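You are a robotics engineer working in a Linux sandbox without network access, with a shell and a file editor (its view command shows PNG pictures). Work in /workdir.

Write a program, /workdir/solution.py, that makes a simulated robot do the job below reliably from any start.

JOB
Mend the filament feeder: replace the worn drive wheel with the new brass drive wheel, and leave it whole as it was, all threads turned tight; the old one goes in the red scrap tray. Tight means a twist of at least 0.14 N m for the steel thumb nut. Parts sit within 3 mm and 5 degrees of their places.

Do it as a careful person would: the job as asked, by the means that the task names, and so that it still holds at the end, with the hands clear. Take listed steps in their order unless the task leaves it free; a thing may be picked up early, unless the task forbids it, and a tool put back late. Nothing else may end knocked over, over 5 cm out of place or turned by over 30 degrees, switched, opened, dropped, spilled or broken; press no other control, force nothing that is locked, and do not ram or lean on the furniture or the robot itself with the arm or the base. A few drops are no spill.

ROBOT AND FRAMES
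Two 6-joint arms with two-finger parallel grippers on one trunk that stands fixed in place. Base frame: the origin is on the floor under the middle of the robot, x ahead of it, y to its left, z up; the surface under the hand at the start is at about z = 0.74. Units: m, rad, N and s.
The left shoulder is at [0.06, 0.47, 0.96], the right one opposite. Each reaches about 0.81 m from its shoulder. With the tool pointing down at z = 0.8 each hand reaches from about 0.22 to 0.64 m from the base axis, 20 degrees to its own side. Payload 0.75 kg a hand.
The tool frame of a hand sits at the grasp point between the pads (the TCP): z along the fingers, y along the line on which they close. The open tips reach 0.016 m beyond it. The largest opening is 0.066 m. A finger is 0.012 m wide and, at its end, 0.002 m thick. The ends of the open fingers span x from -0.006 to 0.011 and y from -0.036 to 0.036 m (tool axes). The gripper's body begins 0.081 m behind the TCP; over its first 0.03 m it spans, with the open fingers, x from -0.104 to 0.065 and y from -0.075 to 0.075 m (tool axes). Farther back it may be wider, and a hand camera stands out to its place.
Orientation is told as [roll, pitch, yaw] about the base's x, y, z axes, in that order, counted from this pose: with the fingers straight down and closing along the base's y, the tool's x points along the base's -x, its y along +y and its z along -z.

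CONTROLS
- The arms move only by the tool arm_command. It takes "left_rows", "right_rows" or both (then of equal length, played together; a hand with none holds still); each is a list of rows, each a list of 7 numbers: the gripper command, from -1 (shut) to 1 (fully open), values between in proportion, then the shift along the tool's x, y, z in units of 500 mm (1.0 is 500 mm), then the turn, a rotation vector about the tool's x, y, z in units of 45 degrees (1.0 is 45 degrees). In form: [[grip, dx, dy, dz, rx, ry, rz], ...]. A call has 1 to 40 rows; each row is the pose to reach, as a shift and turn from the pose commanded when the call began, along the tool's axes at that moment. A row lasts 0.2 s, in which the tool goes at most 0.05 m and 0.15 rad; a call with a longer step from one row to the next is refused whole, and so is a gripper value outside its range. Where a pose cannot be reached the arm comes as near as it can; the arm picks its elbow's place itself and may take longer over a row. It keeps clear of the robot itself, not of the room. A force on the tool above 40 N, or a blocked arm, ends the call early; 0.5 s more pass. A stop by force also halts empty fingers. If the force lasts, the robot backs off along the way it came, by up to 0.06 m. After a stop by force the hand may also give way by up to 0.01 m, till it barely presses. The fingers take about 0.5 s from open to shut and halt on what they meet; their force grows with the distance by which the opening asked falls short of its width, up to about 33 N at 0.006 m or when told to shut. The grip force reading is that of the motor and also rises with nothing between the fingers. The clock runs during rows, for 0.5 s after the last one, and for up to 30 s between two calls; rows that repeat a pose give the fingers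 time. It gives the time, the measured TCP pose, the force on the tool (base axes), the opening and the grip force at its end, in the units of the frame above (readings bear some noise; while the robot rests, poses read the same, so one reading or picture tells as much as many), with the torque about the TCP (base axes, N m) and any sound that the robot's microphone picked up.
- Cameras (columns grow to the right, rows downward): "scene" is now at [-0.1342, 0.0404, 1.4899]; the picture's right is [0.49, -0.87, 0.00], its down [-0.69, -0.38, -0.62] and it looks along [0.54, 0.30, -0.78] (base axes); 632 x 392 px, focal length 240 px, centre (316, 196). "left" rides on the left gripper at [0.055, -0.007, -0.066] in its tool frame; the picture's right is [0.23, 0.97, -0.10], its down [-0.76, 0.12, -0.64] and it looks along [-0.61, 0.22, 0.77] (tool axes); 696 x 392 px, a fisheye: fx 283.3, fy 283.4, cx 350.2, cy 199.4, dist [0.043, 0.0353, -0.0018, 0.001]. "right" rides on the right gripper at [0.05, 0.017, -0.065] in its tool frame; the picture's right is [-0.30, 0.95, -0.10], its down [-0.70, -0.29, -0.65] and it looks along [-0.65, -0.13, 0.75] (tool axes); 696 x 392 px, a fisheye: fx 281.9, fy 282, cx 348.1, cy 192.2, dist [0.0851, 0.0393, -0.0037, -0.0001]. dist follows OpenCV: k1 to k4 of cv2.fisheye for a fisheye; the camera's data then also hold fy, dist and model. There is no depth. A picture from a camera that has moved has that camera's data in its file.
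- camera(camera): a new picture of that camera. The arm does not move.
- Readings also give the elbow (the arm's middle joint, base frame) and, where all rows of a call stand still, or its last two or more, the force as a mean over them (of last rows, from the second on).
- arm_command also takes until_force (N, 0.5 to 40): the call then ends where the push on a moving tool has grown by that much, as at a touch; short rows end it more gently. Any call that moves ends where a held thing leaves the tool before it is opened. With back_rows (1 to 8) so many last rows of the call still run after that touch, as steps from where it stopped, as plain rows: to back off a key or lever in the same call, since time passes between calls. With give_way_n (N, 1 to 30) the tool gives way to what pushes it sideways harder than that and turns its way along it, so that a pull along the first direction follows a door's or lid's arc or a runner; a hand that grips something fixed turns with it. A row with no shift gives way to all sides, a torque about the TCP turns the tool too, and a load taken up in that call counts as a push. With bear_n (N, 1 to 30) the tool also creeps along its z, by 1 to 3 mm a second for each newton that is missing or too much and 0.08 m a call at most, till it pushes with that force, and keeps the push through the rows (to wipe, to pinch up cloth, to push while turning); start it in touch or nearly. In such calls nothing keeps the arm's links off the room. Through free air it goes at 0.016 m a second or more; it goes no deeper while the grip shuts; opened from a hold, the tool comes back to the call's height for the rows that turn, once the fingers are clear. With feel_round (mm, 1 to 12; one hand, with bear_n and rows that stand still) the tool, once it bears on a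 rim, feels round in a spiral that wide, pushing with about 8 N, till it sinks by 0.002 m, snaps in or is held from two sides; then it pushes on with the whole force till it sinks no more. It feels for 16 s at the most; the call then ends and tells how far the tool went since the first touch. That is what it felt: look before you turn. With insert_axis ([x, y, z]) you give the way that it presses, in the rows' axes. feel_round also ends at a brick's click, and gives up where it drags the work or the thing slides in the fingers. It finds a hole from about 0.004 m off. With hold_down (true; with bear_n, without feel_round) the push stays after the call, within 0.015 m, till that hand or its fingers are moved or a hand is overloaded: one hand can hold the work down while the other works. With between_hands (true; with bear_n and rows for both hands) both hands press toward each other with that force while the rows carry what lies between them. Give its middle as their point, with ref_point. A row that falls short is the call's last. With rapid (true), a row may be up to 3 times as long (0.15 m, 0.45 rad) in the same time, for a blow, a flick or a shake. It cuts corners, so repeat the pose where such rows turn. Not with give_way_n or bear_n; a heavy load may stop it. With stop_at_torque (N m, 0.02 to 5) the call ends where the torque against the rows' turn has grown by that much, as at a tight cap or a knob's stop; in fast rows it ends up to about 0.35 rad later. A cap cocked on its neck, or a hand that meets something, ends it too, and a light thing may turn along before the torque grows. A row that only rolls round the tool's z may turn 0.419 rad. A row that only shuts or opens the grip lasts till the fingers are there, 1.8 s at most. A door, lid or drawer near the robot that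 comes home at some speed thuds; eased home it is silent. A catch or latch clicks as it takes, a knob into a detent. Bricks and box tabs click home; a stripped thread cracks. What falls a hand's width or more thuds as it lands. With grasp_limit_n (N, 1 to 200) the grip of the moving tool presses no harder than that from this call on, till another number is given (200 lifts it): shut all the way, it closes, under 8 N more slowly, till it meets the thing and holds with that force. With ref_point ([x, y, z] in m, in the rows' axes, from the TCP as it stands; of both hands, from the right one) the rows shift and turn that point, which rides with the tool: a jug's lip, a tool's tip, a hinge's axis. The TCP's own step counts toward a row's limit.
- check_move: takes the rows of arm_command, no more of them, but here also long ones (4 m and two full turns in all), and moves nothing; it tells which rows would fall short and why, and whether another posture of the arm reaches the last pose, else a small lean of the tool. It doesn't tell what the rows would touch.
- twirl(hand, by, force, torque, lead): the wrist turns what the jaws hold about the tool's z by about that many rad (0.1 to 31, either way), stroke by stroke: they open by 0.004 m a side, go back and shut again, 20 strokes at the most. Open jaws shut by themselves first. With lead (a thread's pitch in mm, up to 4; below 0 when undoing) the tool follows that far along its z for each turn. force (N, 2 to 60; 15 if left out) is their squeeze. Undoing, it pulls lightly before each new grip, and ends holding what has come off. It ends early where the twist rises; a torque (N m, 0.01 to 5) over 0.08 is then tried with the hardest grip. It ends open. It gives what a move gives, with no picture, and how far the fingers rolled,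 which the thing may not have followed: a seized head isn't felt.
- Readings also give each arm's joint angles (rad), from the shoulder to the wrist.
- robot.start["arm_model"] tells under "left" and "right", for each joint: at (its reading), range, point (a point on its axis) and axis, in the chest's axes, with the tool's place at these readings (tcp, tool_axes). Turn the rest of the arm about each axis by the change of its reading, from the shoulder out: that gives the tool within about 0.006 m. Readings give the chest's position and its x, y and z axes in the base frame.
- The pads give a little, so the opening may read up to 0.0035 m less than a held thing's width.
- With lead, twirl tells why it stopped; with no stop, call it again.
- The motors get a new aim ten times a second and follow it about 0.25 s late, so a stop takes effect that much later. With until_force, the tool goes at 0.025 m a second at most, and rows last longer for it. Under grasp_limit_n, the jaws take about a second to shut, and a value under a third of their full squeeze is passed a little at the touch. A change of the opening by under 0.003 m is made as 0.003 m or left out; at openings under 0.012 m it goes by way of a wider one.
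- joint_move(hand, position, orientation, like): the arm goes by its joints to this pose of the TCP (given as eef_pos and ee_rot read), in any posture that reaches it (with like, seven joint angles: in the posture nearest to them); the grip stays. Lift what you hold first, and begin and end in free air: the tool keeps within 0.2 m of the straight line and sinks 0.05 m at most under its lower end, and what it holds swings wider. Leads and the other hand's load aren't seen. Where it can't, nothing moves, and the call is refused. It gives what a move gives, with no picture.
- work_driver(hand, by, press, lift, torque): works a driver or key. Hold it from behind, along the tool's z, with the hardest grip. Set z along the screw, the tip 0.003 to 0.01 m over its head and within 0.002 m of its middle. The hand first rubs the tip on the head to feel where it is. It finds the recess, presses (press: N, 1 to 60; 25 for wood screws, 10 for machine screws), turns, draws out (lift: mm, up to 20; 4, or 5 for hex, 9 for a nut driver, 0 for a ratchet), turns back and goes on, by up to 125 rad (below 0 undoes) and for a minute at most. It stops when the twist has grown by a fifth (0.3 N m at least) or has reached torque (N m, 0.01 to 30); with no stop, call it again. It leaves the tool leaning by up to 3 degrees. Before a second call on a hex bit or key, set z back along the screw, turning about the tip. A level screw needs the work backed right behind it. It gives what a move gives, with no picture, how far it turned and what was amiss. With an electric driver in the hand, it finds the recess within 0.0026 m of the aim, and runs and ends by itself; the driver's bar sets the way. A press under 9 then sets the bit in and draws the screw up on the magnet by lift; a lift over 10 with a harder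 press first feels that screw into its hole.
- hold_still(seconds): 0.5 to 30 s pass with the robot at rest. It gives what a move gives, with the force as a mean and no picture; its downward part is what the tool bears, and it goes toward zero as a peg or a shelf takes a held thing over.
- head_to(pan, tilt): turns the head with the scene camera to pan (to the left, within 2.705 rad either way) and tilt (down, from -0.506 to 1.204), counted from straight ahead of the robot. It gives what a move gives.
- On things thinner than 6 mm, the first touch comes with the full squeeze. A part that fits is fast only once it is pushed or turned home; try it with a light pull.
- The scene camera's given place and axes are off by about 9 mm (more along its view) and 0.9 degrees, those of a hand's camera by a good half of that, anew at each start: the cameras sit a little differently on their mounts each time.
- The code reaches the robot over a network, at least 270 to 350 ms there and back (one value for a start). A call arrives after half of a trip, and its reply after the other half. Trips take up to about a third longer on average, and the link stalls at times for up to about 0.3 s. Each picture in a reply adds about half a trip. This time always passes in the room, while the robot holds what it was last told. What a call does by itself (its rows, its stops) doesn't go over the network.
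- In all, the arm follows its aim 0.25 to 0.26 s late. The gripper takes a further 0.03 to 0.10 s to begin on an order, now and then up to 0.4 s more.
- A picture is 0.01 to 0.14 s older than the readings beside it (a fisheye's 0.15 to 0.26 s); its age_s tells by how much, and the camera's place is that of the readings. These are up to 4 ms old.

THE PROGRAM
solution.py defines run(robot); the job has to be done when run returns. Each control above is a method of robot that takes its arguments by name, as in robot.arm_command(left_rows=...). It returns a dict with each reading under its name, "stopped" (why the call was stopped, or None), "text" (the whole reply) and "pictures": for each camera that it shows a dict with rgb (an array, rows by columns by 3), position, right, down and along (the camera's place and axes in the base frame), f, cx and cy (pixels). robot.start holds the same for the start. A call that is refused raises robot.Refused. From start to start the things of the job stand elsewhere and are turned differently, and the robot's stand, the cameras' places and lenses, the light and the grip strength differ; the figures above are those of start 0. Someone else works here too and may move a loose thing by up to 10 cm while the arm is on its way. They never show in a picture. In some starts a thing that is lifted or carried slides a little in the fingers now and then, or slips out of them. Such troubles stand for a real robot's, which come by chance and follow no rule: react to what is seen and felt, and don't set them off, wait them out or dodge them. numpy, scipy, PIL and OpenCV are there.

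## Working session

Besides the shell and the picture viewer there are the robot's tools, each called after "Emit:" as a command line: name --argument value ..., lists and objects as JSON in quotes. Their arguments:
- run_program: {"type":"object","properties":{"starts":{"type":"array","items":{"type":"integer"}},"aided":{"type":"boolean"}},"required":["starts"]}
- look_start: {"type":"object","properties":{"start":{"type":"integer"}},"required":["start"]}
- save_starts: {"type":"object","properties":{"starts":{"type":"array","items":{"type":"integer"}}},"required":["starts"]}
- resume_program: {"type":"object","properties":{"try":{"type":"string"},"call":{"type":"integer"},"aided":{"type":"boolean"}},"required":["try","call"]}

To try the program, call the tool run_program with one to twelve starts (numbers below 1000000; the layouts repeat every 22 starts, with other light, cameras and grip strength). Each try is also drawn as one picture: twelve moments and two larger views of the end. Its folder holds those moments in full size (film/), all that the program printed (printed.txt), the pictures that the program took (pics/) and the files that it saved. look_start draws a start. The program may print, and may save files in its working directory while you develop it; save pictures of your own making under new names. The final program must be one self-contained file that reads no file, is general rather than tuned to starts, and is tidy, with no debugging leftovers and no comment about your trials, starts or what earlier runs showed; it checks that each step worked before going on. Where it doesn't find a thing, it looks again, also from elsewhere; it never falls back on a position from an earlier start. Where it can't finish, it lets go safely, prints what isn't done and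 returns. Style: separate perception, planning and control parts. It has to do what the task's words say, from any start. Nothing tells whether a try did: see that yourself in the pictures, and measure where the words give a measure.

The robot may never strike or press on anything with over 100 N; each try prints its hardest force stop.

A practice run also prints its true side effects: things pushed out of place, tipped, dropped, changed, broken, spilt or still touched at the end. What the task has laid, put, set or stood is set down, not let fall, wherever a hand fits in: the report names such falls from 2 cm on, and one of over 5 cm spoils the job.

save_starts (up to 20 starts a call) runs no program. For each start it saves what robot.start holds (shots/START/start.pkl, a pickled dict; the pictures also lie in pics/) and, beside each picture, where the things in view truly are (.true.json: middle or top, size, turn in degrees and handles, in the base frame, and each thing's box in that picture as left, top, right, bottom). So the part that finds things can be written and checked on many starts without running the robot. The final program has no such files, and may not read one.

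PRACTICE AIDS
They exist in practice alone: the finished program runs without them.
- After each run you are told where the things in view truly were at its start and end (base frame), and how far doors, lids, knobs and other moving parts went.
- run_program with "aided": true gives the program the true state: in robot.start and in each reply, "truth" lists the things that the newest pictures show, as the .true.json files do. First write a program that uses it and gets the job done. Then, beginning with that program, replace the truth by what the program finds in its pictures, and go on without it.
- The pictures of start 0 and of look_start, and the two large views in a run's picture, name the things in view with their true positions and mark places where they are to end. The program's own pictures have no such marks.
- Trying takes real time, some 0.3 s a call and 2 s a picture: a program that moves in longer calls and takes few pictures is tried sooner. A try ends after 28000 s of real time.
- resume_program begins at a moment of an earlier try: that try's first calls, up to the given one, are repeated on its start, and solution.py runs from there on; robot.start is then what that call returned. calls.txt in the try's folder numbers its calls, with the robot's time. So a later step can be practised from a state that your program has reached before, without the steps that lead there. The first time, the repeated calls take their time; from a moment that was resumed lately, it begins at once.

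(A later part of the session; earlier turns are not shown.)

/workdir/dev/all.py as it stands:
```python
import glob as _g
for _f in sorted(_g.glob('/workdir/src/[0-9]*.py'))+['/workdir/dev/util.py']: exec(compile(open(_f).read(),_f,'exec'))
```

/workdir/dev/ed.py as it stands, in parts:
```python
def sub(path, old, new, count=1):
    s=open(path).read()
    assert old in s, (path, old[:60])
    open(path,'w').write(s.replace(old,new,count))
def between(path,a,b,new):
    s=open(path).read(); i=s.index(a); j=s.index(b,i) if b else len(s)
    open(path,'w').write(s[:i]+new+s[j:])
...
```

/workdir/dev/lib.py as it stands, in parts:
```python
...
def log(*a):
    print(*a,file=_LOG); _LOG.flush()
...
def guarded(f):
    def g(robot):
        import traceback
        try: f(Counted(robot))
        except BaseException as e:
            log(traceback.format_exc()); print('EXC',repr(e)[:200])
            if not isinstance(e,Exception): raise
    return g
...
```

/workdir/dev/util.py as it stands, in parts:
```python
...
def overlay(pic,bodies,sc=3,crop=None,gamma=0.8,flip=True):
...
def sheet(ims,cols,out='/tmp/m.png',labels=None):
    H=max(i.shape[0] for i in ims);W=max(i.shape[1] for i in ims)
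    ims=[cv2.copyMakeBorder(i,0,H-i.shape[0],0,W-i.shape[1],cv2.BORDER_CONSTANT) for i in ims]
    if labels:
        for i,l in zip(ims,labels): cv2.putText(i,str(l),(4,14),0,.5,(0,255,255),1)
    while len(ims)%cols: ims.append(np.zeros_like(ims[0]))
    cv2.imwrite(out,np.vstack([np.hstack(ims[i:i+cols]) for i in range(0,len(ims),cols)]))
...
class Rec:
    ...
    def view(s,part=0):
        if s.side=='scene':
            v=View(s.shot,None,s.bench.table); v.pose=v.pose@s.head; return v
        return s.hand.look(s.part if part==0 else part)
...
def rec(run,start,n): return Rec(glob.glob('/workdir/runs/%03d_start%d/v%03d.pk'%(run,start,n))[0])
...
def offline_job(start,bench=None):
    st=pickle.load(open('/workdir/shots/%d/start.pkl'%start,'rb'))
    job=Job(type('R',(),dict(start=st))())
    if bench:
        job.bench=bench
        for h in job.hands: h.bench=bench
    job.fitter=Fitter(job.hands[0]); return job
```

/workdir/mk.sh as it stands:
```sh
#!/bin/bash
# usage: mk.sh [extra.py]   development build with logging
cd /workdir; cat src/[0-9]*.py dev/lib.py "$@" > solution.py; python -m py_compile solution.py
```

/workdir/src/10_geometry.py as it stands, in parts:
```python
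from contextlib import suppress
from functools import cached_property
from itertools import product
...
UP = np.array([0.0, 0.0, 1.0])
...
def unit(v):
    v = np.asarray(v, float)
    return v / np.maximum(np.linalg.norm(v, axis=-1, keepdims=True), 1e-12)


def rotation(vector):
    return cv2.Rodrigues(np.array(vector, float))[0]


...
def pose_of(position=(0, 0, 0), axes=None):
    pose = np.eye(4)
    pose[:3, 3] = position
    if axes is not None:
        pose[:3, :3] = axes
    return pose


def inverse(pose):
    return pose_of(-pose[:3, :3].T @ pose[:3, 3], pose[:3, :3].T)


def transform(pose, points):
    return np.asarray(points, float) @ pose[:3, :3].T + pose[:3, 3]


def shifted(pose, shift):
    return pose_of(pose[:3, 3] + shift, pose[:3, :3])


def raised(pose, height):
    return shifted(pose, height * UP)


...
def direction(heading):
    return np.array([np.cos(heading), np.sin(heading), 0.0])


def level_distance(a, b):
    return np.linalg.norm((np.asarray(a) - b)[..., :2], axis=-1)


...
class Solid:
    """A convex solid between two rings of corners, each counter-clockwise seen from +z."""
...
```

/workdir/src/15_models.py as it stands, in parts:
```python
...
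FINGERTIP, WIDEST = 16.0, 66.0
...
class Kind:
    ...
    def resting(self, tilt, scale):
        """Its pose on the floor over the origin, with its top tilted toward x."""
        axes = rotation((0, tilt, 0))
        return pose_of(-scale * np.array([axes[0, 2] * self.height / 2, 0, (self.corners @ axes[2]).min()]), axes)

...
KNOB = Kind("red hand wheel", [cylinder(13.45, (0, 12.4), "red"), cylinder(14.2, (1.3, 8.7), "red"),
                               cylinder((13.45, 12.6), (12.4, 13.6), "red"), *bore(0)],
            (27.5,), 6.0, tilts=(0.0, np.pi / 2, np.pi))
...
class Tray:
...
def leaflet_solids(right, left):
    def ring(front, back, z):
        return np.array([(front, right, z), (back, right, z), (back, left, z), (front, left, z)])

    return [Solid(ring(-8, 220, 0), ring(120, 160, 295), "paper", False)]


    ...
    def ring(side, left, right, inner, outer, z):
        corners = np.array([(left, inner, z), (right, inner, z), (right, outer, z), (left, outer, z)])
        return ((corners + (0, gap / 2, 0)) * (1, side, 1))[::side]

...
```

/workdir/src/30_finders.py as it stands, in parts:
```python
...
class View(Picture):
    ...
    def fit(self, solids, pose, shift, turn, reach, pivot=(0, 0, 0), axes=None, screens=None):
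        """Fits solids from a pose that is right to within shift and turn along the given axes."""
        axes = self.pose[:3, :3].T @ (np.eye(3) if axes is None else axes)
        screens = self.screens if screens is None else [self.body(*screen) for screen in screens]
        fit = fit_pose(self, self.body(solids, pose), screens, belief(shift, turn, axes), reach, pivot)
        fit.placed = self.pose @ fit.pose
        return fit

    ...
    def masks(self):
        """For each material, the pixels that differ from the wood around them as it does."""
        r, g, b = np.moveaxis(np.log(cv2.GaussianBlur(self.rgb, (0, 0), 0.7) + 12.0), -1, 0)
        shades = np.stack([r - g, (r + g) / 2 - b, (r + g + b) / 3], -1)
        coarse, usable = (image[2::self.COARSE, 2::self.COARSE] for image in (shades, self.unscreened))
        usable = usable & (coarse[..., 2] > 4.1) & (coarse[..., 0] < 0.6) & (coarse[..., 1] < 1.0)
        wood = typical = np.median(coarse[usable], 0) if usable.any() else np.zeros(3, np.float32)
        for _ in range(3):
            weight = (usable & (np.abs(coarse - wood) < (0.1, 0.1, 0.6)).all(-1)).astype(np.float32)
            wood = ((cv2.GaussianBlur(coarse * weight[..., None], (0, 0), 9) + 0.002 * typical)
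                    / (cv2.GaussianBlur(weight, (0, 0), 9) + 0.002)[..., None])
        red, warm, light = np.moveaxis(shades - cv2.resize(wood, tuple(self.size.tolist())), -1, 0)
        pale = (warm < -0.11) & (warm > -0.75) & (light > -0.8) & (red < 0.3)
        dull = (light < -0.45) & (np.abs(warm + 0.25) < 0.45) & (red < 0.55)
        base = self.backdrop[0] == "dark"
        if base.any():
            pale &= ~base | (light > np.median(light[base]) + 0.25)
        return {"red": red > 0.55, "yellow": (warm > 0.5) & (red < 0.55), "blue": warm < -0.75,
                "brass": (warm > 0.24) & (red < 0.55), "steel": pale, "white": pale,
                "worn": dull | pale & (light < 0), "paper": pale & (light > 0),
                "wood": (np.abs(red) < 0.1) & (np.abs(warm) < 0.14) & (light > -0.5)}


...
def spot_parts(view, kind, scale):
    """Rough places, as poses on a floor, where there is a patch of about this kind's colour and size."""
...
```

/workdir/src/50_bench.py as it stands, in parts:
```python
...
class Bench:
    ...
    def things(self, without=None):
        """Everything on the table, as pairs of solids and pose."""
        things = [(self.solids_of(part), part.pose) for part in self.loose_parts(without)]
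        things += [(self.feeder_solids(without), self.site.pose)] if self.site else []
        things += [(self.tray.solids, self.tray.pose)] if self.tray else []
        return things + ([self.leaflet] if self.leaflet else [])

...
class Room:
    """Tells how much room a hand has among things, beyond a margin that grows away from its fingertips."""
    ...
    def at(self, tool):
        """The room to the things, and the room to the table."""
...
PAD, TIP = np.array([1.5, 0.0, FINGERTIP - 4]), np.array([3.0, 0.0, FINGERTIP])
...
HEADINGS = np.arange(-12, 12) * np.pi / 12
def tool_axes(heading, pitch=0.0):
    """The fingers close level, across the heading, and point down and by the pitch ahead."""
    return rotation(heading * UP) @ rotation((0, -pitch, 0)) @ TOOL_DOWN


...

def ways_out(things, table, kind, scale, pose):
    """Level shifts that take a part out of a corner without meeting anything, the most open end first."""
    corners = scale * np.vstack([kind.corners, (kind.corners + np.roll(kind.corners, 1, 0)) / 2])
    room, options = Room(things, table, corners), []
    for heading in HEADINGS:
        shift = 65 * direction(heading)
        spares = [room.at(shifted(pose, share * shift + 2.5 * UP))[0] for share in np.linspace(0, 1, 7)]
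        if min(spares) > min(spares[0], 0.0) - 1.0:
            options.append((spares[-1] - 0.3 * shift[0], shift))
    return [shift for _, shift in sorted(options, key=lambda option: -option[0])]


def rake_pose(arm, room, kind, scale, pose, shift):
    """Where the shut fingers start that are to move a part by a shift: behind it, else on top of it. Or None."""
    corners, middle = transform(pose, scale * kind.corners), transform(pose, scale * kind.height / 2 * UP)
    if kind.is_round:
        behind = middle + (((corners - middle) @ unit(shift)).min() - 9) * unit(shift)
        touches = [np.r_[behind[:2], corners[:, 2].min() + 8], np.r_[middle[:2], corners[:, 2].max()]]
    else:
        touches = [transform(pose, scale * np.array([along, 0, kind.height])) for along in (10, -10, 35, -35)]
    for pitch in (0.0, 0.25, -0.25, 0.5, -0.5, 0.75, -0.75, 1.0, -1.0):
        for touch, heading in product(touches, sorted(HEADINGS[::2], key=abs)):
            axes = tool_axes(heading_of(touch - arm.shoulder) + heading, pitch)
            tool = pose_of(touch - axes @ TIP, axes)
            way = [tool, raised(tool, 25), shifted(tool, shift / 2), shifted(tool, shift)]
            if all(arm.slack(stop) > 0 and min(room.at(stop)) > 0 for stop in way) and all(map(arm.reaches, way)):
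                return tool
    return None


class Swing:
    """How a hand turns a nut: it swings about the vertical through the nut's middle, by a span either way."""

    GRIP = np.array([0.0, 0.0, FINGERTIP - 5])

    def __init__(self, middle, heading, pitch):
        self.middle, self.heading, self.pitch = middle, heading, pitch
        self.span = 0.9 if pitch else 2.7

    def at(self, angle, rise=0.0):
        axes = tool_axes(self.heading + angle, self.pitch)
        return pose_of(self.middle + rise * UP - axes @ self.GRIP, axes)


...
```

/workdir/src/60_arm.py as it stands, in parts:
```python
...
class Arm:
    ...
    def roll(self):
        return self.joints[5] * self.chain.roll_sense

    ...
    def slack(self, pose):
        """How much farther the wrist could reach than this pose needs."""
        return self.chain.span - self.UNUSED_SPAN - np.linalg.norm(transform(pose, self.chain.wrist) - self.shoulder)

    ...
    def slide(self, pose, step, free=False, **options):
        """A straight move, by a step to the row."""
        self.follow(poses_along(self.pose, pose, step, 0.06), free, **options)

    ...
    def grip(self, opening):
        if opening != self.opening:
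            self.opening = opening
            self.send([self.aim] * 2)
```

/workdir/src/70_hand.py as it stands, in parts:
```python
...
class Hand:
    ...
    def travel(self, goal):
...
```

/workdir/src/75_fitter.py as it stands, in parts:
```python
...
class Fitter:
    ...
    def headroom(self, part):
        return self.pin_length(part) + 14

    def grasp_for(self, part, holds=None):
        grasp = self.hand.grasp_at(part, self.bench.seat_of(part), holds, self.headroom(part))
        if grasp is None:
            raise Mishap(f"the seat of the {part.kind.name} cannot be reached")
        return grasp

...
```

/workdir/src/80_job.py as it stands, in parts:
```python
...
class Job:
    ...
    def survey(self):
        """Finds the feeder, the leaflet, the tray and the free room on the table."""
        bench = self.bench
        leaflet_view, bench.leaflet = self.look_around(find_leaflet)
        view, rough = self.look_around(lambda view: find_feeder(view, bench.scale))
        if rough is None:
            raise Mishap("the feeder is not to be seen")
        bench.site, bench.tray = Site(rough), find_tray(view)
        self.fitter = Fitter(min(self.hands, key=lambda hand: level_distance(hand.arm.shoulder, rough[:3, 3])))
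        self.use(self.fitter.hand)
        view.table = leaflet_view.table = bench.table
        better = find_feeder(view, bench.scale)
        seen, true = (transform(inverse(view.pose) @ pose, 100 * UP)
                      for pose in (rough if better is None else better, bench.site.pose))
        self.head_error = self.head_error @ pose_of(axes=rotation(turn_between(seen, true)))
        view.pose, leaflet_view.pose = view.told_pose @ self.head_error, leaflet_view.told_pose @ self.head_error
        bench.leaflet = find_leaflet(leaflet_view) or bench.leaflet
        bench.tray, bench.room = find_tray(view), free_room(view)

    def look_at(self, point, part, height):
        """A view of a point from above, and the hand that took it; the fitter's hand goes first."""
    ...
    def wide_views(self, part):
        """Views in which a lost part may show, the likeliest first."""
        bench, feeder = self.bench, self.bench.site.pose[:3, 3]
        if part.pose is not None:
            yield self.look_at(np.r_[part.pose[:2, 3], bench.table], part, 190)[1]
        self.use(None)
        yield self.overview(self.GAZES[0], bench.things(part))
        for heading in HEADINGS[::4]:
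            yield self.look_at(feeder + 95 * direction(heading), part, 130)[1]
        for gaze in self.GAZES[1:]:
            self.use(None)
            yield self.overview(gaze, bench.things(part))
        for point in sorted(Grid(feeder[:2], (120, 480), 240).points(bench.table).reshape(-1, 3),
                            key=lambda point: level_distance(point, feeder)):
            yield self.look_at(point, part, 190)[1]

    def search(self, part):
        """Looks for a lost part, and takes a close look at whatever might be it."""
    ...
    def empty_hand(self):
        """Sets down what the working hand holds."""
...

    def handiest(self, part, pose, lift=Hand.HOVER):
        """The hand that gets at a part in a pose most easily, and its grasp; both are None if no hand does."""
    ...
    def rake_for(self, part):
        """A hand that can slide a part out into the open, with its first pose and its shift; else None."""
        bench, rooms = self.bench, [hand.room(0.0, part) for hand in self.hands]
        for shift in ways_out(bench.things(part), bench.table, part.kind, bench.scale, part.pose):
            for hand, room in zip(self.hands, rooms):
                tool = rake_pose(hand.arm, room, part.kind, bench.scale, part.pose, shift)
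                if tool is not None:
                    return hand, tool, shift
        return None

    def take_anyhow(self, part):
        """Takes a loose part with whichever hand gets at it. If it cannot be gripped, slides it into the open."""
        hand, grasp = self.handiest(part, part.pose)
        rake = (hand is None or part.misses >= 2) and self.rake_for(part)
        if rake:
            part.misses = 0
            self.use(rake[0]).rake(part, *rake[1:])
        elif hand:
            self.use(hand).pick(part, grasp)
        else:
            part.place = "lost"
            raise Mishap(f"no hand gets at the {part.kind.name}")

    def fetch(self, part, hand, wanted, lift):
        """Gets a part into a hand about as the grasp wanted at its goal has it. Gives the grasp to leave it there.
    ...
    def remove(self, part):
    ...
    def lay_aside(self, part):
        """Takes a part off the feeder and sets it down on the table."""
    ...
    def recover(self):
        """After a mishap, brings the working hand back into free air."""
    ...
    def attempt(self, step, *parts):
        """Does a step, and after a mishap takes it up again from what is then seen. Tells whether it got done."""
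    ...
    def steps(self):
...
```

View /tmp/m.png

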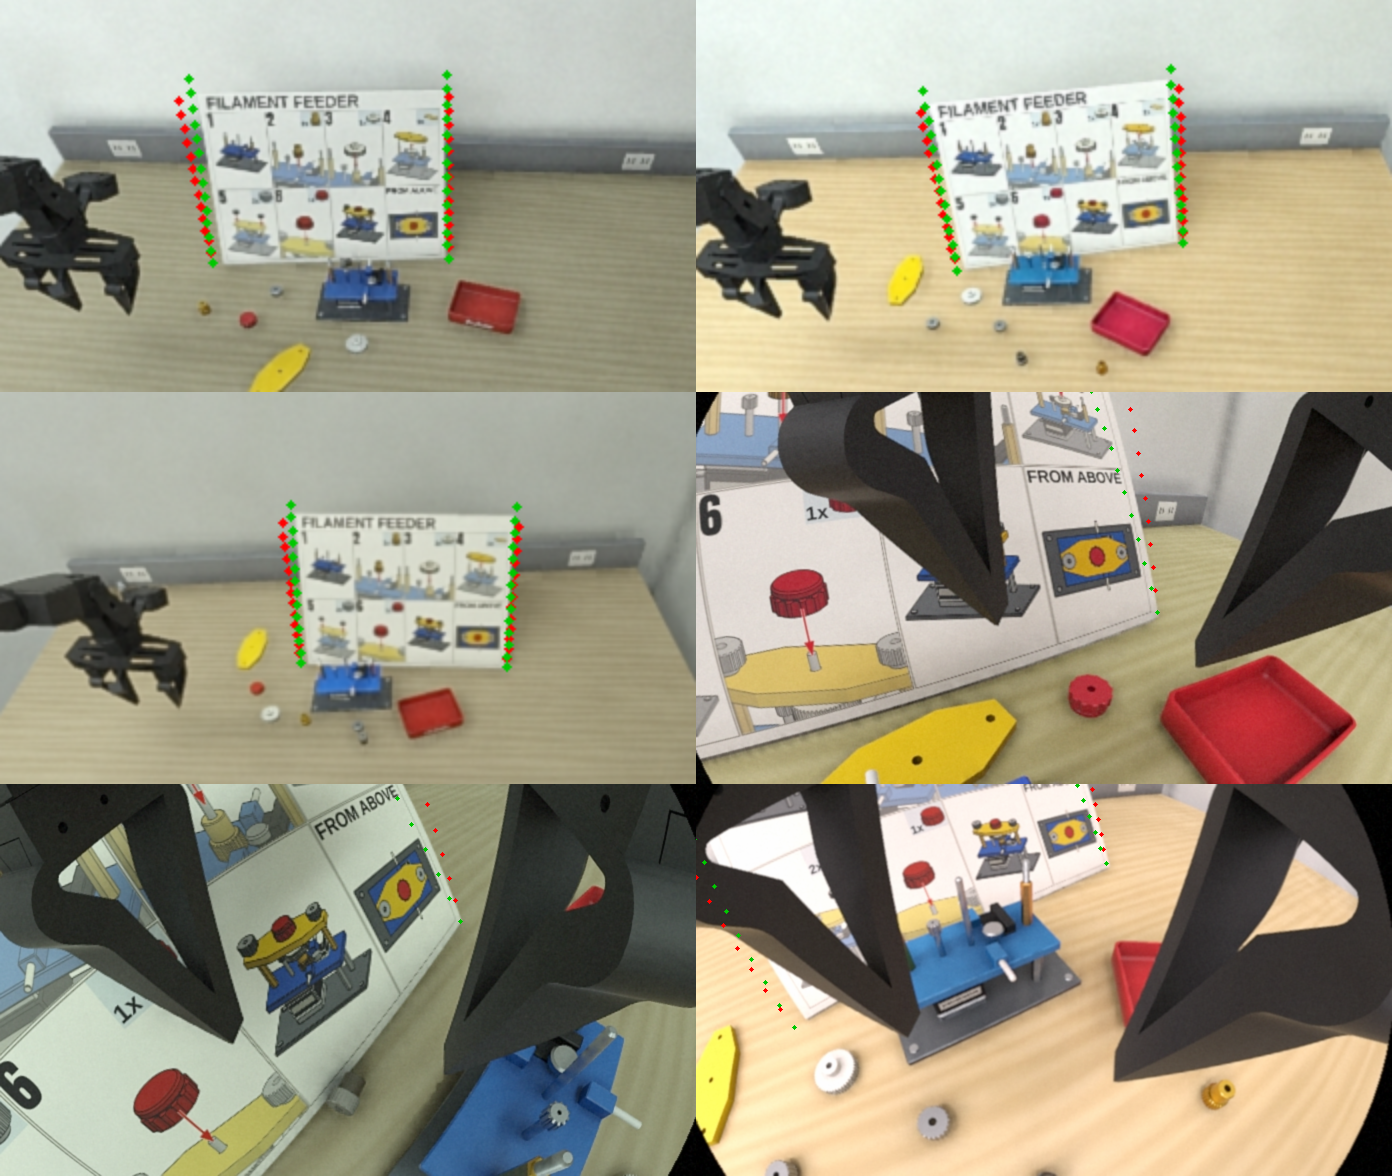

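```bash
cd /workdir && cat > dev/cover.py <<'E'
# coverage of grasps/rakes for random rests: cover.py zone count
exec(open('dev/all.py').read())
import time
zone,N=sys.argv[1],int(sys.argv[2]); rng=np.random.default_rng(0); t0=time.time(); res={}; worst=0
for run,start in ((32,10),(32,8),(31,7),(31,6),(31,0),(30,13)):
    b=rec(run,start,25).bench; job=offline_job(start,b); line=''
    for name in ('new','gear','nut','knob','cover'):
        p=getattr(b,name) if name!='nut' else b.nuts[0]
        for q in b.parts: q.place='lost'; q.rise=0
        for q in dict(gear=[b.worn],cover=[b.worn,b.gear],nut=[b.worn,b.gear,b.cover],knob=[b.worn,b.gear,b.cover,*b.nuts]).get(name,[]): q.place='feeder'
        if zone=='deck' and name=='cover': continue
        n=0; line+=' %s:'%name
        for _ in range(3000):
            tilt=rng.choice(p.kind.tilts) if name!='new' else rng.choice([0,1.72,1.72,1.72,np.pi])
            if name in('gear','knob') and abs(tilt-1.57)<.1: continue
            if zone=='deck': c=transform(b.site.pose,b.scale*np.array([rng.uniform(-58,58),rng.uniform(-30,30),54]))
            else:
                c=b.site.pose[:3,3]+[rng.uniform(0,130),rng.uniform(-110,110),0]; l=transform(inverse(b.site.pose),c)/b.scale
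                if abs(l[0])<80 and abs(l[1])<42: c[2]+=5*b.scale
            pose=pose_of(c,rotation(rng.uniform(0,6.3)*UP))@p.kind.resting(tilt,b.scale)
            C=p.kind.corners*b.scale; C=np.vstack([C*[k,k,1] for k in (1,.8,.6,.4,.2)]); C=np.vstack([C,(C+np.roll(C,24,0))/2])
            rm=Room(b.things(),b.table,C); rm.margins*=0
            if rm.at(pose)[0]<-.3: continue
            p.pose=pose; t1=time.time(); h,g=job.handiest(p,pose); k='g' if h else '~' if job.rake_for(p) else '#'; worst=max(worst,time.time()-t1)
            line+=k; res[name,k]=res.get((name,k),0)+1; n+=1
            if k=='#' and len(sys.argv)>3: print('   ',name,'%.1f'%tilt,transform(inverse(b.site.pose),c).round())
            if n==N: break
    print(start,line)
print(zone,{k:sum(v for (n,kk),v in res.items() if kk==k) for k in 'g~#'},'%.0f s, worst %.1f'%(time.time()-t0,worst))
E
(python dev/cover.py deck 8 > /tmp/g1 & python dev/cover.py back 8 > /tmp/g2; wait); cat /tmp/g1 /tmp/g2
```

```text
10  new:gggggggg gear:gggggg~g nut:#~~~##~g knob:#ggg~##g
8  new:gggggg~g gear:gggggggg nut:#~~#g#~# knob:##g~g##g
7  new:gggggggg gear:gggg~ggg nut:#g#~~g~g knob:g####~gg
6  new:gggggggg gear:gggggggg nut:g~#g#### knob:###g#g##
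0  new:gggggg~g gear:gggggggg nut:~g##g##g knob:#g#gg###
13  new:~g~~ggg# gear:gggggggg nut:#~#~~##g knob:##gggg#g
deck {'g': 119, '~': 25, '#': 48} 240 s, worst 5.9
10  new:gg#gggg# gear:#####g## nut:#######g knob:#g#gg### cover:~####~##
8  new:######## gear:###g#g## nut:####g~## knob:######~g cover:###~~~~#
7  new:#######g gear:gg###g#g nut:##g#g### knob:#gg#gggg cover:~#~#~~#~
6  new:~ggg##gg gear:##ggg#~g nut:g####g#g knob:#gg#g##g cover:~~#~#~g~
0  new:g#g#~ggg gear:g~#g#g#g nut:g#g###g# knob:#g#g#ggg cover:g###g##~
13  new:gg##g#g# gear:#gg##gg~ nut:###g#g#~ knob:gg###g#g cover:~~#~g~~~
back {'g': 79, '~': 31, '#': 130} 280 s, worst 5.7
```

```bash
cd /workdir && for s in 0 10 4 7 8; do echo == $s; grep -E "true|  rake|STEP|MISHAP" runs/032_start$s/log.txt | grep -B1 -A1 '  rake' | tr -s ' ' | cut -c1-140; done
```

```text
== 0
 look 148 left call 558 t 1401 true [367. 184. 751.] tilt 180
 rake [ 0.13 0.69 -6.33] [-0.6 0. 1.1] [ 0. -65. 0.] lean 0.25 at [-10.3 0. 9.71]
MISHAP a move was stopped (stopped in row 5 (left hand): the force on the tool changed by as much as was asked; the commanded pose now lies 
== 10
 look 230 left call 983 t 2484 true [628. 101. 754.] tilt 67
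 rake [ 0.68 0.6 -3.36] [ 1.5 -0.4 2.7] [ 0. 65. 0.] lean 0.25 at [-9.87 -0. 9.3 ]
 look 231 left call 992 t 2524 true [628. 101. 754.] tilt 67
== 4
 look 29 left call 221 t 504 true [432. 201. 747.] tilt 90
 rake [ 0.37 -0.13 -2.23] [-1. 1. 5.8] [-65. -0. 0.] lean 0.00 at [-14.09 0. 6.73]
 look 30 left call 229 t 525 true [411. 212. 741.] tilt 0
--
 look 203 left call 742 t 1978 true [543. 23. 748.] tilt 90
 rake [0.89 2.29 2.68] [ 0.5 -0.2 3.3] [-56.29 32.5 0. ] lean 0.50 at [-14.09 -0. 6.71]
 look 204 left call 751 t 2014 true [530. 28. 747.] tilt 90
== 7
 look 115 right call 753 t 1706 true [ 611. -157. 762.] tilt 146
 rake [ 0.51 -0.69 -4.26] [-6.6 -2.9 3.6] [-32.5 -56.29 0. ] lean 0.75 at [-8.43 0. -4.72]
 look 116 right call 761 t 1734 true [ 605. -158. 759.] tilt 180
== 8
STEP regain ['cover'] call 790
 rake [ 2.99 -1.04 0.61] [-0.6 0.8 7.9] [-56.29 -32.5 0. ] lean 0.00 at [-9.59 0. 7.68]
 rake [ 1.68 -1.18 0.31] [-0.7 2.3 8.5] [-65. -0. 0.] lean 0.00 at [9.59 0. 7.68]
```

```bash
cd /workdir && cat dev/ed.py && cat > /tmp/e.py <<'E'
exec(open('dev/ed.py').read())
sub(M,'Solid(ring(-8, 220, 0), ring(120, 160, 295), "paper", False)','Solid(ring(-1, 220, 0), ring(152, 175, 295), "paper", False)')
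sub(F,'"worn": dull | pale & (light < 0)','"worn": dull | pale & (light < 0.4)')
s=open(B).read(); a=s.index('def ways_out('); b=s.index('class Swing:')
s=s[:a]+'''def ways_out(things, table, kind, scale, pose):
    """Level shifts that take a part out of a corner without meeting anything, the most open end first."""
    corners = scale * np.vstack([kind.corners, (kind.corners + np.roll(kind.corners, 1, 0)) / 2])
    room, options = Room(things, table, corners), []
    for heading in HEADINGS:
        shift = 60 * direction(heading)
        spares = [room.at(shifted(pose, share * shift + 2.5 * UP))[0] for share in np.linspace(0, 1, 7)]
        if min(spares) > min(spares[0], 0.0) - 3.0:
            options.append((spares[-1] + 3 * min(spares) - 0.3 * shift[0], shift))
    return [shift for _, shift in sorted(options, key=lambda option: -option[0])]


def rake_touches(kind, scale, pose, shift):
    """Where a fingertip may start that is to move a part by a shift: behind it, else on top of it."""
    corners, middle = transform(pose, scale * kind.corners), transform(pose, scale * kind.height / 2 * UP)
    behind = middle + (((corners - middle) @ unit(shift)).min() - 8) * unit(shift)
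    tops = [middle] if kind.is_round else [middle + along * scale * pose[:3, 0] for along in (10, -10, 40, -40)]
    return [np.r_[behind[:2], corners[:, 2].min() + 0.5 * np.ptp(corners[:, 2])]] + [np.r_[top[:2], corners[:, 2].max()] for top in tops]


def plan_rake(arm, room, kind, scale, pose, shifts):
    """The first pose and the shift of shut fingers that move a part along one of the shifts, or None."""
    @cache
    def stances(*touch):
        """The poses with the fingertips at a point in which the hand has room, the most upright first."""
        tools = []
        for lean, way in [(0.0, 0.0), *product(np.arange(1, 8) * 0.15, HEADINGS)]:
            for roll in HEADINGS[::2]:
                axes = rotation(lean * direction(way)) @ tool_axes(roll + way)
                tool = pose_of(touch - axes @ TIP, axes)
                if arm.slack(tool) > 0 and min(room.at(tool)) > 0:
                    tools.append(tool)
        return tools

    for share, shift in product((1.0, 0.5), shifts[:6]):
        for touch in rake_touches(kind, scale, pose, shift):
            for tool in stances(*touch):
                way = [shifted(tool, share * shift), shifted(tool, share * shift / 2), raised(tool, 20), tool]
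                if all(arm.slack(stop) > 0 and min(room.at(stop)) > 0 for stop in way) and all(map(arm.reaches, way)):
                    return tool, share * shift
    return None


'''+s[b:]
open(B,'w').write(s)
s=open(J).read(); a=s.index('        bench, rooms = self.bench, [hand.room(0.0'); b=s.index('    def take_anyhow')
s=s[:a]+'''        bench = self.bench
        shifts = ways_out(bench.things(part), bench.table, part.kind, bench.scale, part.pose)
        for hand in sorted(self.hands, key=lambda hand: level_distance(hand.arm.shoulder, part.pose[:3, 3])):
            rake = plan_rake(hand.arm, hand.room(0.0, part), part.kind, bench.scale, part.pose, shifts)
            if rake:
                return (hand, *rake)
        return None

'''+s[b:]
open(J,'w').write(s)
sub(G,'from functools import cached_property','from functools import cache, cached_property')
E
python /tmp/e.py; python --version; head -30 src/10_geometry.py; grep -n "def distances" -B22 -A8 src/10_geometry.py; (timeout 550 python dev/cover.py deck 3 > /tmp/g1 & timeout 550 python -u dev/cover.py back 3 > /tmp/g2; wait); cat /tmp/g1 /tmp/g2
```

```text
def sub(path, old, new, count=1):
    s=open(path).read()
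    assert old in s, (path, old[:60])
    open(path,'w').write(s.replace(old,new,count))
def between(path,a,b,new):
    s=open(path).read(); i=s.index(a); j=s.index(b,i) if b else len(s)
    open(path,'w').write(s[:i]+new+s[j:])
G,M,V,F,C,B,A,H,T,J=['/workdir/src/'+n+'.py' for n in '10_geometry 15_models 20_vision 30_finders 40_calibration 50_bench 60_arm 70_hand 75_fitter 80_job'.split()]
Python 3.13.15
from contextlib import suppress
from functools import cache, cached_property
from itertools import product

import cv2
import numpy as np
from scipy.optimize import least_squares
from scipy.spatial.transform import Rotation

UP = np.array([0.0, 0.0, 1.0])
TOOL_DOWN = np.diag([-1.0, 1.0, -1.0])


# ======================================================================================
# Geometry. Lengths are millimetres, angles radians, poses 4 x 4 matrices.
# ======================================================================================

def unit(v):
    v = np.asarray(v, float)
    return v / np.maximum(np.linalg.norm(v, axis=-1, keepdims=True), 1e-12)


def rotation(vector):
    return cv2.Rodrigues(np.array(vector, float))[0]


def rotation_vector(matrix):
    return Rotation.from_matrix(matrix).as_rotvec()


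125-        self.edges = np.vstack([np.c_[i, j], np.c_[i + n, j + n], np.c_[j, j + n]])
126-        self.faces = np.vstack([np.c_[i, np.full(n, n)], np.c_[i, np.full(n, n + 1)], np.c_[i, j]])
127-        self.middle = self.corners.mean(0)
128-        self.radius = np.linalg.norm(self.corners - self.middle, axis=1).max()
129-
130-    def silhouette(self, eye):
131-        facing = self.normals @ eye > self.offsets
132-        return self.edges[facing[self.faces[:, 0]] != facing[self.faces[:, 1]]]
133-
134-    def ranges(self, eye, rays):
135-        """How far each unit ray from the eye runs before it meets the solid (inf for a miss)."""
136-        out = np.full(len(rays), np.inf)
137-        to_middle = self.middle - eye
138-        near = to_middle @ to_middle - (rays @ to_middle) ** 2 < self.radius ** 2
139-        if near.any():
140-            slope = rays[near] @ self.normals.T
141-            reach = (self.offsets - self.normals @ eye) / np.where(np.abs(slope) < 1e-9, 1e-9, slope)
142-            enter = np.where(slope < 0, reach, -np.inf).max(1)
143-            leave = np.where(slope >= 0, reach, np.inf).min(1)
144-            out[near] = np.where((enter < leave) & (leave > 0), enter, np.inf)
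145-        return out
146-
147:    def distances(self, points):
148-        """At least so far is each point from the solid; negative inside it."""
149-        return (points @ self.normals.T - self.offsets).max(1)
150-
151-
152-def prism(polygon, bottom, top, material, traced=True):
153-    polygon = np.asarray(polygon, float)
154-    ones = np.ones((len(polygon), 1))
155-    return Solid(np.hstack([polygon, bottom * ones]), np.hstack([polygon, top * ones]), material, traced)
10  new:ggg gear:ggg nut:~#g knob:ggg
8  new:ggg gear:ggg nut:#~# knob:##g
7  new:ggg gear:ggg nut:g~# knob:#g#
6  new:ggg gear:ggg nut:g~# knob:~g#
0  new:ggg gear:ggg nut:~## knob:~~~
13  new:g~g gear:ggg nut:### knob:##g
deck {'g': 45, '~': 10, '#': 17} 376 s, worst 24.1
10  new:gg# gear:~gg nut:#g# knob:##g cover:~~#
8  new:g## gear:g#~ nut:#g# knob:~#g cover:~~~
7  new:##g gear:g~g nut:### knob:~#~ cover:~~~
6  new:ggg gear:g~g nut:ggg knob:~gg cover:#~~
0  new:g~# gear:g#~ nut:gg~ knob:ggg cover:~~#
13  new:~#g gear:gg~ nut:#g# knob:ggg cover:~~~
back {'g': 37, '~': 28, '#': 25} 309 s, worst 12.5
```

```bash
cd /workdir && cat > /tmp/e.py <<'E'
exec(open('dev/ed.py').read())
between(B,'def rake_touches','def plan_rake','''def rake_touches(kind, scale, pose, shift):
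    """Where a fingertip may start that is to move a part by a shift: behind it, else on top of it."""
    corners, middle = transform(pose, scale * kind.corners), transform(pose, scale * kind.height / 2 * UP)
    behind = middle + (((corners - middle) @ unit(shift)).min() - 8) * unit(shift)
    top = np.r_[middle[:2], corners[:, 2].max()]
    return [behind + 2 * UP] + [top + along * pose[:3, 0] for along in ((0,) if kind.is_round else (10, -10, 40, -40))]


''')
E
python /tmp/e.py; cat dev/tfind2.py; cat > /tmp/a.py <<'E'
exec(open('dev/all.py').read())
ims=[]
for n in range(26,42):
    r=rec(32,8,n); r.bench.leaflet=(leaflet_solids(*r.leaflet[0][[0,2],1]),r.leaflet[1])
    if r.side=='scene': continue
    v=r.view(); P=spot_parts(v,KNOB,r.bench.scale); print(n,r.tool[:3,3].round(),[p[:3,3].round().tolist() for p in P])
    if n in(26,29,30,31,32,33): ims.append(overlay(v,[],1))
sheet(ims,2)
E
python /tmp/a.py
```

```text
# close views with truth: result of find_part against the truth
exec(open('dev/all.py').read())
import time
VERBOSE=False; _C=[]
def cand(kind,guess=None,fit=None,col=None,exp=None):
    if fit is not None: _C.append(col)
n=0;T=0
for g in sys.argv[1:]:
  for f in sorted(glob.glob(g)):
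    d=pickle.load(open(f,'rb'))
    if d['side']=='scene' or d['held'] is not None or d['without'] is None or d['parts'][d['without']][0]=='feeder' or not d['truth']: continue
    r=Rec(f)
    if r.tool[2,3]>r.bench.table+135 or r.part.kind is COVER: continue
    v=r.view(); k=r.bench.scale
    for tp,tilt in r.true(r.part):
        if np.linalg.norm(tp-v.pose[:3,3])>200 or tp[2]>r.bench.table+60 or tilt<10: continue
        pl=[p for p in spot_parts(v,r.part.kind,k) if level_distance(p[:3,3],tp)<25]
        _C.clear(); t=time.time(); p=find_part(v,r.part.kind,k,pl[:1]); T+=time.time()-t; n+=1
        print(f[5:],r.part.kind.name,tilt,len(_C),'%.2f'%max(_C+[0]),None if p is None else (round(np.degrees(tilt_of(p))),'%.1f'%level_distance(transform(p,k*r.part.kind.height/2*UP),tp)))
print(n,T/n)
26 [410. 184. 795.] [[412.0, 185.0, 746.0]]
28 [395. 210. 874.] []
29 [446. 127. 875.] [[393.0, 60.0, 746.0]]
30 [392.  61. 815.] [[393.0, 64.0, 746.0]]
31 [539. 127. 873.] []
32 [520. 293. 925.] []
33 [444. 290. 876.] [[390.0, 57.0, 746.0]]
36 [389.  31. 817.] [[385.0, 34.0, 746.0]]
37 [355. 223. 936.] []
38 [365.  -7. 938.] [[394.0, 40.0, 746.0]]
39 [347. 442. 938.] [[399.0, 84.0, 746.0]]
40 [400.  84. 815.] [[398.0, 76.0, 746.0]]
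41 [382.  14. 917.] [[418.0, -7.0, 746.0]]
```

View /tmp/m.png

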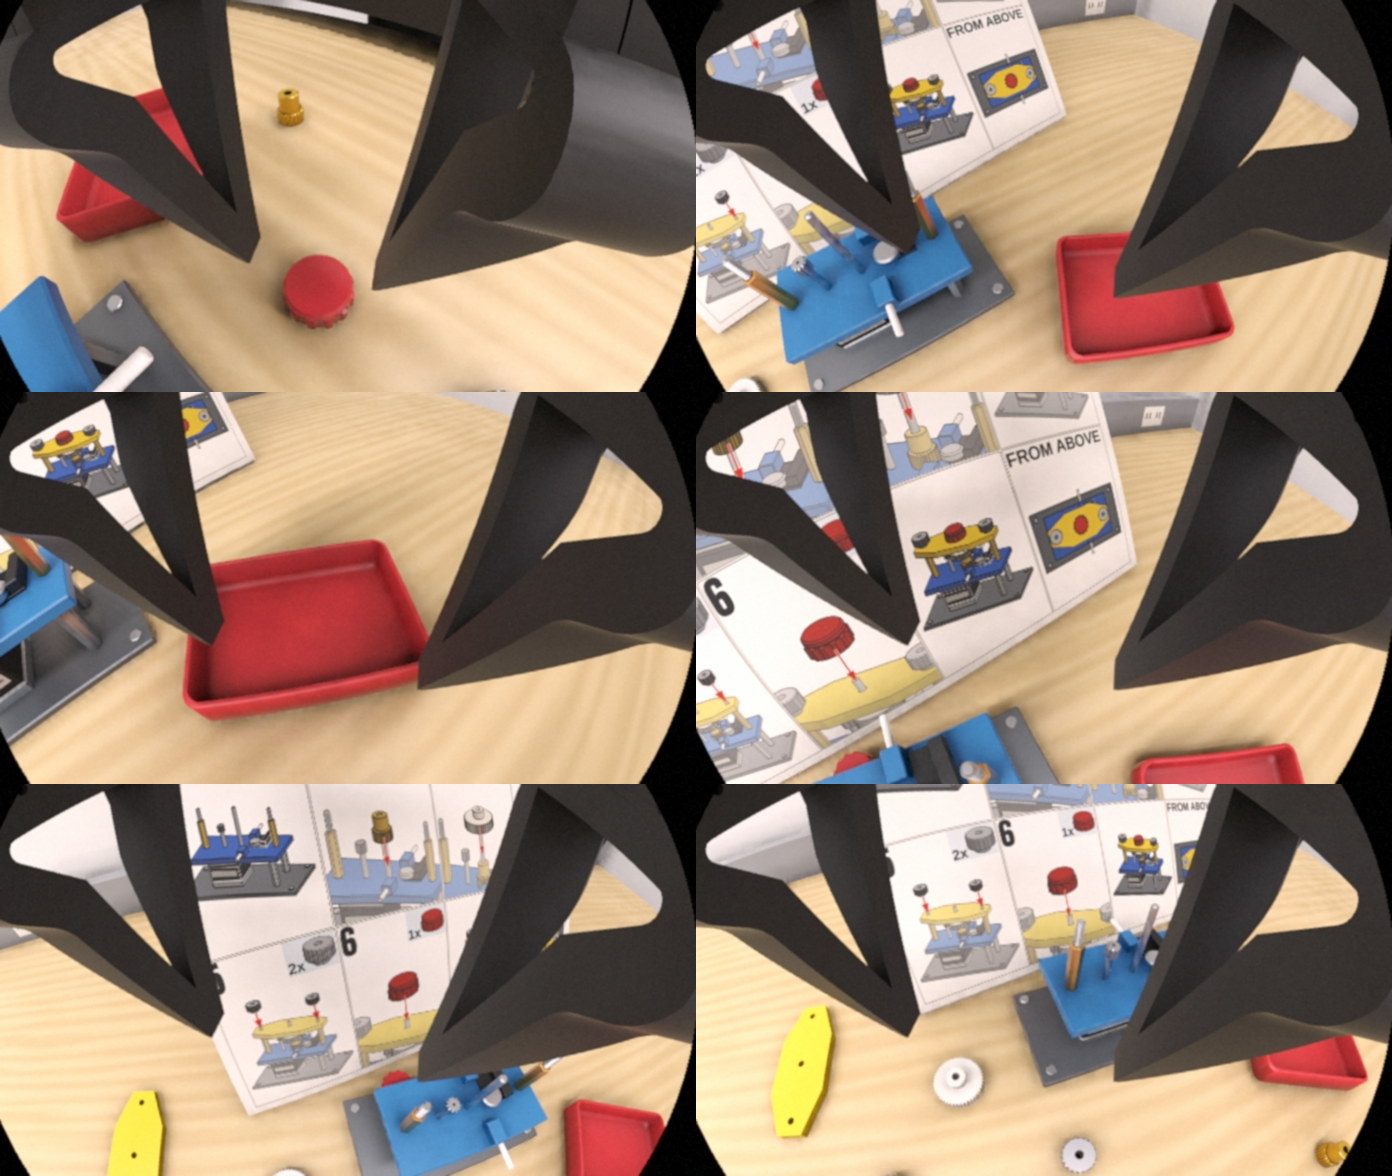

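```bash
cd /workdir && cat > /tmp/e.py <<'E'
exec(open('dev/ed.py').read())
sub(J,'''        for heading in HEADINGS[::4]:
            yield self.look_at(feeder + 95 * direction(heading), part, 130)[1]
''','''        for offset in [(52, 25, 0), (52, -25, 0)] + [95 * direction(heading) for heading in HEADINGS[::4]]:
            yield self.look_at(feeder + offset, part, 130)[1]
''')
E
python /tmp/e.py; cat > dev/e19.py <<'E'
def drops(robot):
    job=Job(robot); b=job.bench; rng=np.random.default_rng(int(abs(robot.start['left_eef_pos'][0])*1e4)+7)
    for st in job.steps()[:3]:
        if not job.attempt(*st[1:]): return
    hand=job.fitter.hand; fit=job.fitter
    def drop(part):
        if part.place=='lost': job.search(part)
        if part.place=='feeder': job.remove(part)
        else:
            g=job.fetch(part,hand,fit.grasp_for(part),fit.headroom(part)); hand.travel(raised(g.tool,fit.headroom(part)))
        d=rng.uniform(1,25)*direction(rng.uniform(1.4,3.4))
        hand.arm.slide(shifted(hand.arm.pose,d+rng.uniform(0,10)*UP),6,free=True)
        hand.arm.grip(min(WIDEST,hand.arm.gap+14)); hand.held=None; part.place='lost'; part.pose=pose_of(np.r_[hand.arm.pose[:2,3],b.table]); log('DROPPED',part.kind.name,d.round()); job.recover()
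    def regain(part):
        if part.place=='lost': job.search(part)
        if part.place=='feeder': return job.lay_aside(part)
        job.fetch(part,hand,fit.grasp_for(part),fit.headroom(part)); job.empty_hand()
    job.ATTEMPTS=3
    for part in [b.knob,*b.nuts,b.cover,b.gear,b.worn,b.new]:
        for i in range(2):
            if not (job.attempt(drop,part) and job.attempt(regain,part)):
                log('GAVE UP',part.kind.name); job.attempt(job.stand_clear); break
run=guarded(drops)
E
./mk.sh dev/e19.py; rm -rf runs/028* runs/029*
```

```text
(no output)
```

Emit:
run_program --starts '[1,3,5,9,11,12,14,15]' --aided true

```text
start 1: the program ran to its end; ended at 7066 s after 2581 calls; force stops 0; side effects: ff worn on the floor; ff gear is still touched; ff worn was dropped, not set down; picture: runs/033_start1/film.png
truly, at the start (base frame, m): feeder cover middle [0.502, 0.141, 0.828], turned -88.0 degrees; steel thumb nut middle [0.501, 0.187, 0.839], turned -10.0 degrees; steel thumb nut middle [0.504, 0.095, 0.84], turned -89.0 degrees; red hand wheel middle [0.502, 0.141, 0.84], turned -88.0 degrees; scrap top [0.573, -0.032, 0.739], turned 72.0 degrees; red scrap tray middle [0.573, -0.032, 0.747], turned 72.0 degrees
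truly, at the end (base frame, m): brass drive wheel middle [0.394, 0.04, 0.745], turned 85.0 degrees; feeder cover middle [0.364, 0.233, 0.739], turned -46.0 degrees; steel thumb nut middle [0.445, 0.326, 0.741], turned 89.0 degrees; steel thumb nut middle [0.495, 0.266, 0.744], turned -136.0 degrees; red hand wheel middle [0.334, 0.042, 0.741], turned -170.0 degrees; scrap top [0.573, -0.032, 0.739], turned 72.0 degrees; red scrap tray middle [0.573, -0.032, 0.747], turned 72.0 degrees; leaflet middle [0.764, 0.137, 0.875], turned -93.0 degrees

start 3: the program ran to its end; ended at 2369 s after 1008 calls; force stops 0; side effects: none; picture: runs/033_start3/film.png
truly, at the start (base frame, m): brass drive wheel middle [0.562, -0.002, 0.751], turned -23.0 degrees; white gear middle [0.509, 0.107, 0.82], turned -95.0 degrees; feeder cover middle [0.509, 0.107, 0.832], turned -95.0 degrees; steel thumb nut middle [0.513, 0.152, 0.843], turned -95.0 degrees; steel thumb nut middle [0.506, 0.061, 0.843], turned 171.0 degrees; red hand wheel middle [0.509, 0.107, 0.844], turned -95.0 degrees; worn drive wheel middle [0.509, 0.107, 0.802], turned -95.0 degrees; scrap top [0.37, -0.046, 0.744], turned 14.0 degrees; red scrap tray middle [0.37, -0.046, 0.752], turned 14.0 degrees; leaflet middle [0.721, 0.072, 0.873], turned -99.0 degrees
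truly, at the end (base frame, m): brass drive wheel middle [0.478, 0.238, 0.751], turned 134.0 degrees; white gear middle [0.415, 0.189, 0.748], turned 25.0 degrees; feeder cover middle [0.428, 0.397, 0.744], turned 166.0 degrees; steel thumb nut middle [0.414, 0.268, 0.747], turned -49.0 degrees; steel thumb nut middle [0.509, 0.302, 0.747], turned -27.0 degrees; red hand wheel middle [0.371, 0.191, 0.747], turned -160.0 degrees; scrap top [0.37, -0.046, 0.744], turned 14.0 degrees; leaflet middle [0.721, 0.072, 0.873], turned -99.0 degrees; red scrap tray middle [0.37, -0.046, 0.752], turned 14.0 degrees

start 5: the program ran to its end; ended at 4063 s after 1510 calls; force stops 2, the hardest at 40 N; side effects: ff worn on the floor; ff nut0 on the floor; ff worn was dropped, not set down; picture: runs/033_start5/film.png
truly, at the start (base frame, m): brass drive wheel middle [0.609, 0.045, 0.754], turned 58.0 degrees; white gear middle [0.569, 0.221, 0.826], turned -84.0 degrees; feeder cover middle [0.569, 0.221, 0.839], turned -84.0 degrees; steel thumb nut middle [0.565, 0.268, 0.85], turned 52.0 degrees; steel thumb nut middle [0.574, 0.173, 0.851], turned -35.0 degrees; red hand wheel middle [0.569, 0.221, 0.851], turned -84.0 degrees; worn drive wheel middle [0.569, 0.221, 0.807], turned -84.0 degrees; scrap top [0.426, 0.185, 0.747], turned -51.0 degrees; red scrap tray middle [0.426, 0.185, 0.755], turned -51.0 degrees
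truly, at the end (base frame, m):

start 9: the program ran to its end; ended at 3311 s after 1291 calls; force stops 0; side effects: ff worn was dropped, not set down; picture: runs/033_start9/film.png
truly, at the start (base frame, m): brass drive wheel middle [0.43, 0.181, 0.744], turned -87.0 degrees; feeder cover middle [0.516, 0.094, 0.825], turned -89.0 degrees; steel thumb nut middle [0.515, 0.139, 0.835], turned -89.0 degrees; steel thumb nut middle [0.517, 0.049, 0.836], turned 89.0 degrees; red hand wheel middle [0.516, 0.094, 0.836], turned -89.0 degrees; scrap top [0.477, -0.214, 0.738], turned 51.0 degrees; red scrap tray middle [0.477, -0.214, 0.746], turned 51.0 degrees; leaflet middle [0.716, 0.051, 0.861], turned -100.0 degrees
truly, at the end (base frame, m):

start 11: the program ran to its end; ended at 4253 s after 1541 calls; force stops 0; side effects: ff gear on the floor; picture: runs/033_start11/film.png
truly, at the start (base frame, m): brass drive wheel middle [0.373, -0.005, 0.745], turned 67.0 degrees; white gear middle [0.523, 0.136, 0.818], turned -90.0 degrees; feeder cover middle [0.523, 0.136, 0.831], turned -90.0 degrees; steel thumb nut middle [0.524, 0.183, 0.842], turned -90.0 degrees; steel thumb nut middle [0.523, 0.088, 0.842], turned 2.0 degrees; red hand wheel middle [0.523, 0.136, 0.843], turned -90.0 degrees; worn drive wheel middle [0.523, 0.136, 0.799], turned -90.0 degrees; scrap top [0.442, -0.11, 0.738], turned -152.0 degrees; red scrap tray middle [0.442, -0.11, 0.747], turned -152.0 degrees
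truly, at the end (base frame, m): brass drive wheel middle [0.155, -0.184, 0.743], turned 57.0 degrees; feeder cover middle [0.46, 0.436, 0.738], turned -180.0 degrees; steel thumb nut middle [0.425, 0.309, 0.741], turned 109.0 degrees; steel thumb nut middle [0.492, 0.324, 0.741], turned 119.0 degrees; red hand wheel middle [0.421, 0.129, 0.741], turned 113.0 degrees; worn drive wheel middle [0.42, 0.216, 0.745], turned 154.0 degrees; scrap top [0.442, -0.11, 0.738], turned -152.0 degrees; red scrap tray middle [0.442, -0.11, 0.747], turned -152.0 degrees

start 12: the program ran to its end; ended at 3214 s after 1279 calls; force stops 0; side effects: ff gear on the floor; picture: runs/033_start12/film.png
truly, at the start (base frame, m): brass drive wheel middle [0.363, -0.044, 0.747], turned 66.0 degrees; feeder cover middle [0.497, 0.141, 0.831], turned -84.0 degrees; steel thumb nut middle [0.492, 0.187, 0.842], turned -168.0 degrees; steel thumb nut middle [0.501, 0.094, 0.842], turned -84.0 degrees; red hand wheel middle [0.497, 0.141, 0.843], turned -84.0 degrees; scrap top [0.533, -0.039, 0.741], turned 23.0 degrees; leaflet middle [0.711, 0.21, 0.859], turned -90.0 degrees; red scrap tray middle [0.533, -0.039, 0.749], turned 23.0 degrees
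truly, at the end (base frame, m):

start 14: the program ran to its end; ended at 3563 s after 1385 calls; force stops 24, the hardest at 63 N; side effects: ff gear on the floor; ff worn is still touched; picture: runs/033_start14/film.png
truly, at the start (base frame, m): brass drive wheel middle [0.394, -0.047, 0.744], turned 131.0 degrees; feeder cover middle [0.502, 0.095, 0.825], turned -91.0 degrees; steel thumb nut middle [0.502, 0.14, 0.837], turned -52.0 degrees; steel thumb nut middle [0.501, 0.049, 0.837], turned 1.0 degrees; red hand wheel middle [0.502, 0.095, 0.837], turned -91.0 degrees; scrap top [0.498, -0.124, 0.737], turned -100.0 degrees; red scrap tray middle [0.498, -0.124, 0.746], turned -100.0 degrees; leaflet middle [0.761, 0.028, 0.864], turned -87.0 degrees
truly, at the end (base frame, m): brass drive wheel middle [0.394, -0.047, 0.744], turned 131.0 degrees; feeder cover middle [0.439, 0.378, 0.737], turned 166.0 degrees; steel thumb nut middle [0.408, 0.266, 0.74], turned 61.0 degrees; steel thumb nut middle [0.522, 0.283, 0.74], turned 59.0 degrees; red hand wheel middle [0.411, 0.105, 0.74], turned 84.0 degrees; worn drive wheel middle [0.501, 0.105, 0.795], turned 56.0 degrees; scrap top [0.498, -0.124, 0.737], turned -100.0 degrees; red scrap tray middle [0.498, -0.124, 0.746], turned -100.0 degrees; leaflet middle [0.761, 0.028, 0.864], turned -87.0 degrees

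start 15: the program ran to its end; ended at 5485 s after 1903 calls; force stops 0; side effects: ff wheel on the floor; ff nut0 on the floor; ff worn was dropped, not set down; picture: runs/033_start15/film.png
truly, at the start (base frame, m): brass drive wheel middle [0.352, -0.026, 0.758], turned 145.0 degrees; white gear middle [0.504, 0.128, 0.83], turned -95.0 degrees; feeder cover middle [0.504, 0.128, 0.843], turned -95.0 degrees; steel thumb nut middle [0.507, 0.175, 0.854], turned -121.0 degrees; steel thumb nut middle [0.5, 0.081, 0.853], turned -95.0 degrees; red hand wheel middle [0.504, 0.128, 0.854], turned -95.0 degrees; worn drive wheel middle [0.504, 0.128, 0.811], turned -95.0 degrees; scrap top [0.503, -0.087, 0.751], turned 48.0 degrees; red scrap tray middle [0.503, -0.087, 0.759], turned 48.0 degrees
truly, at the end (base frame, m):
```

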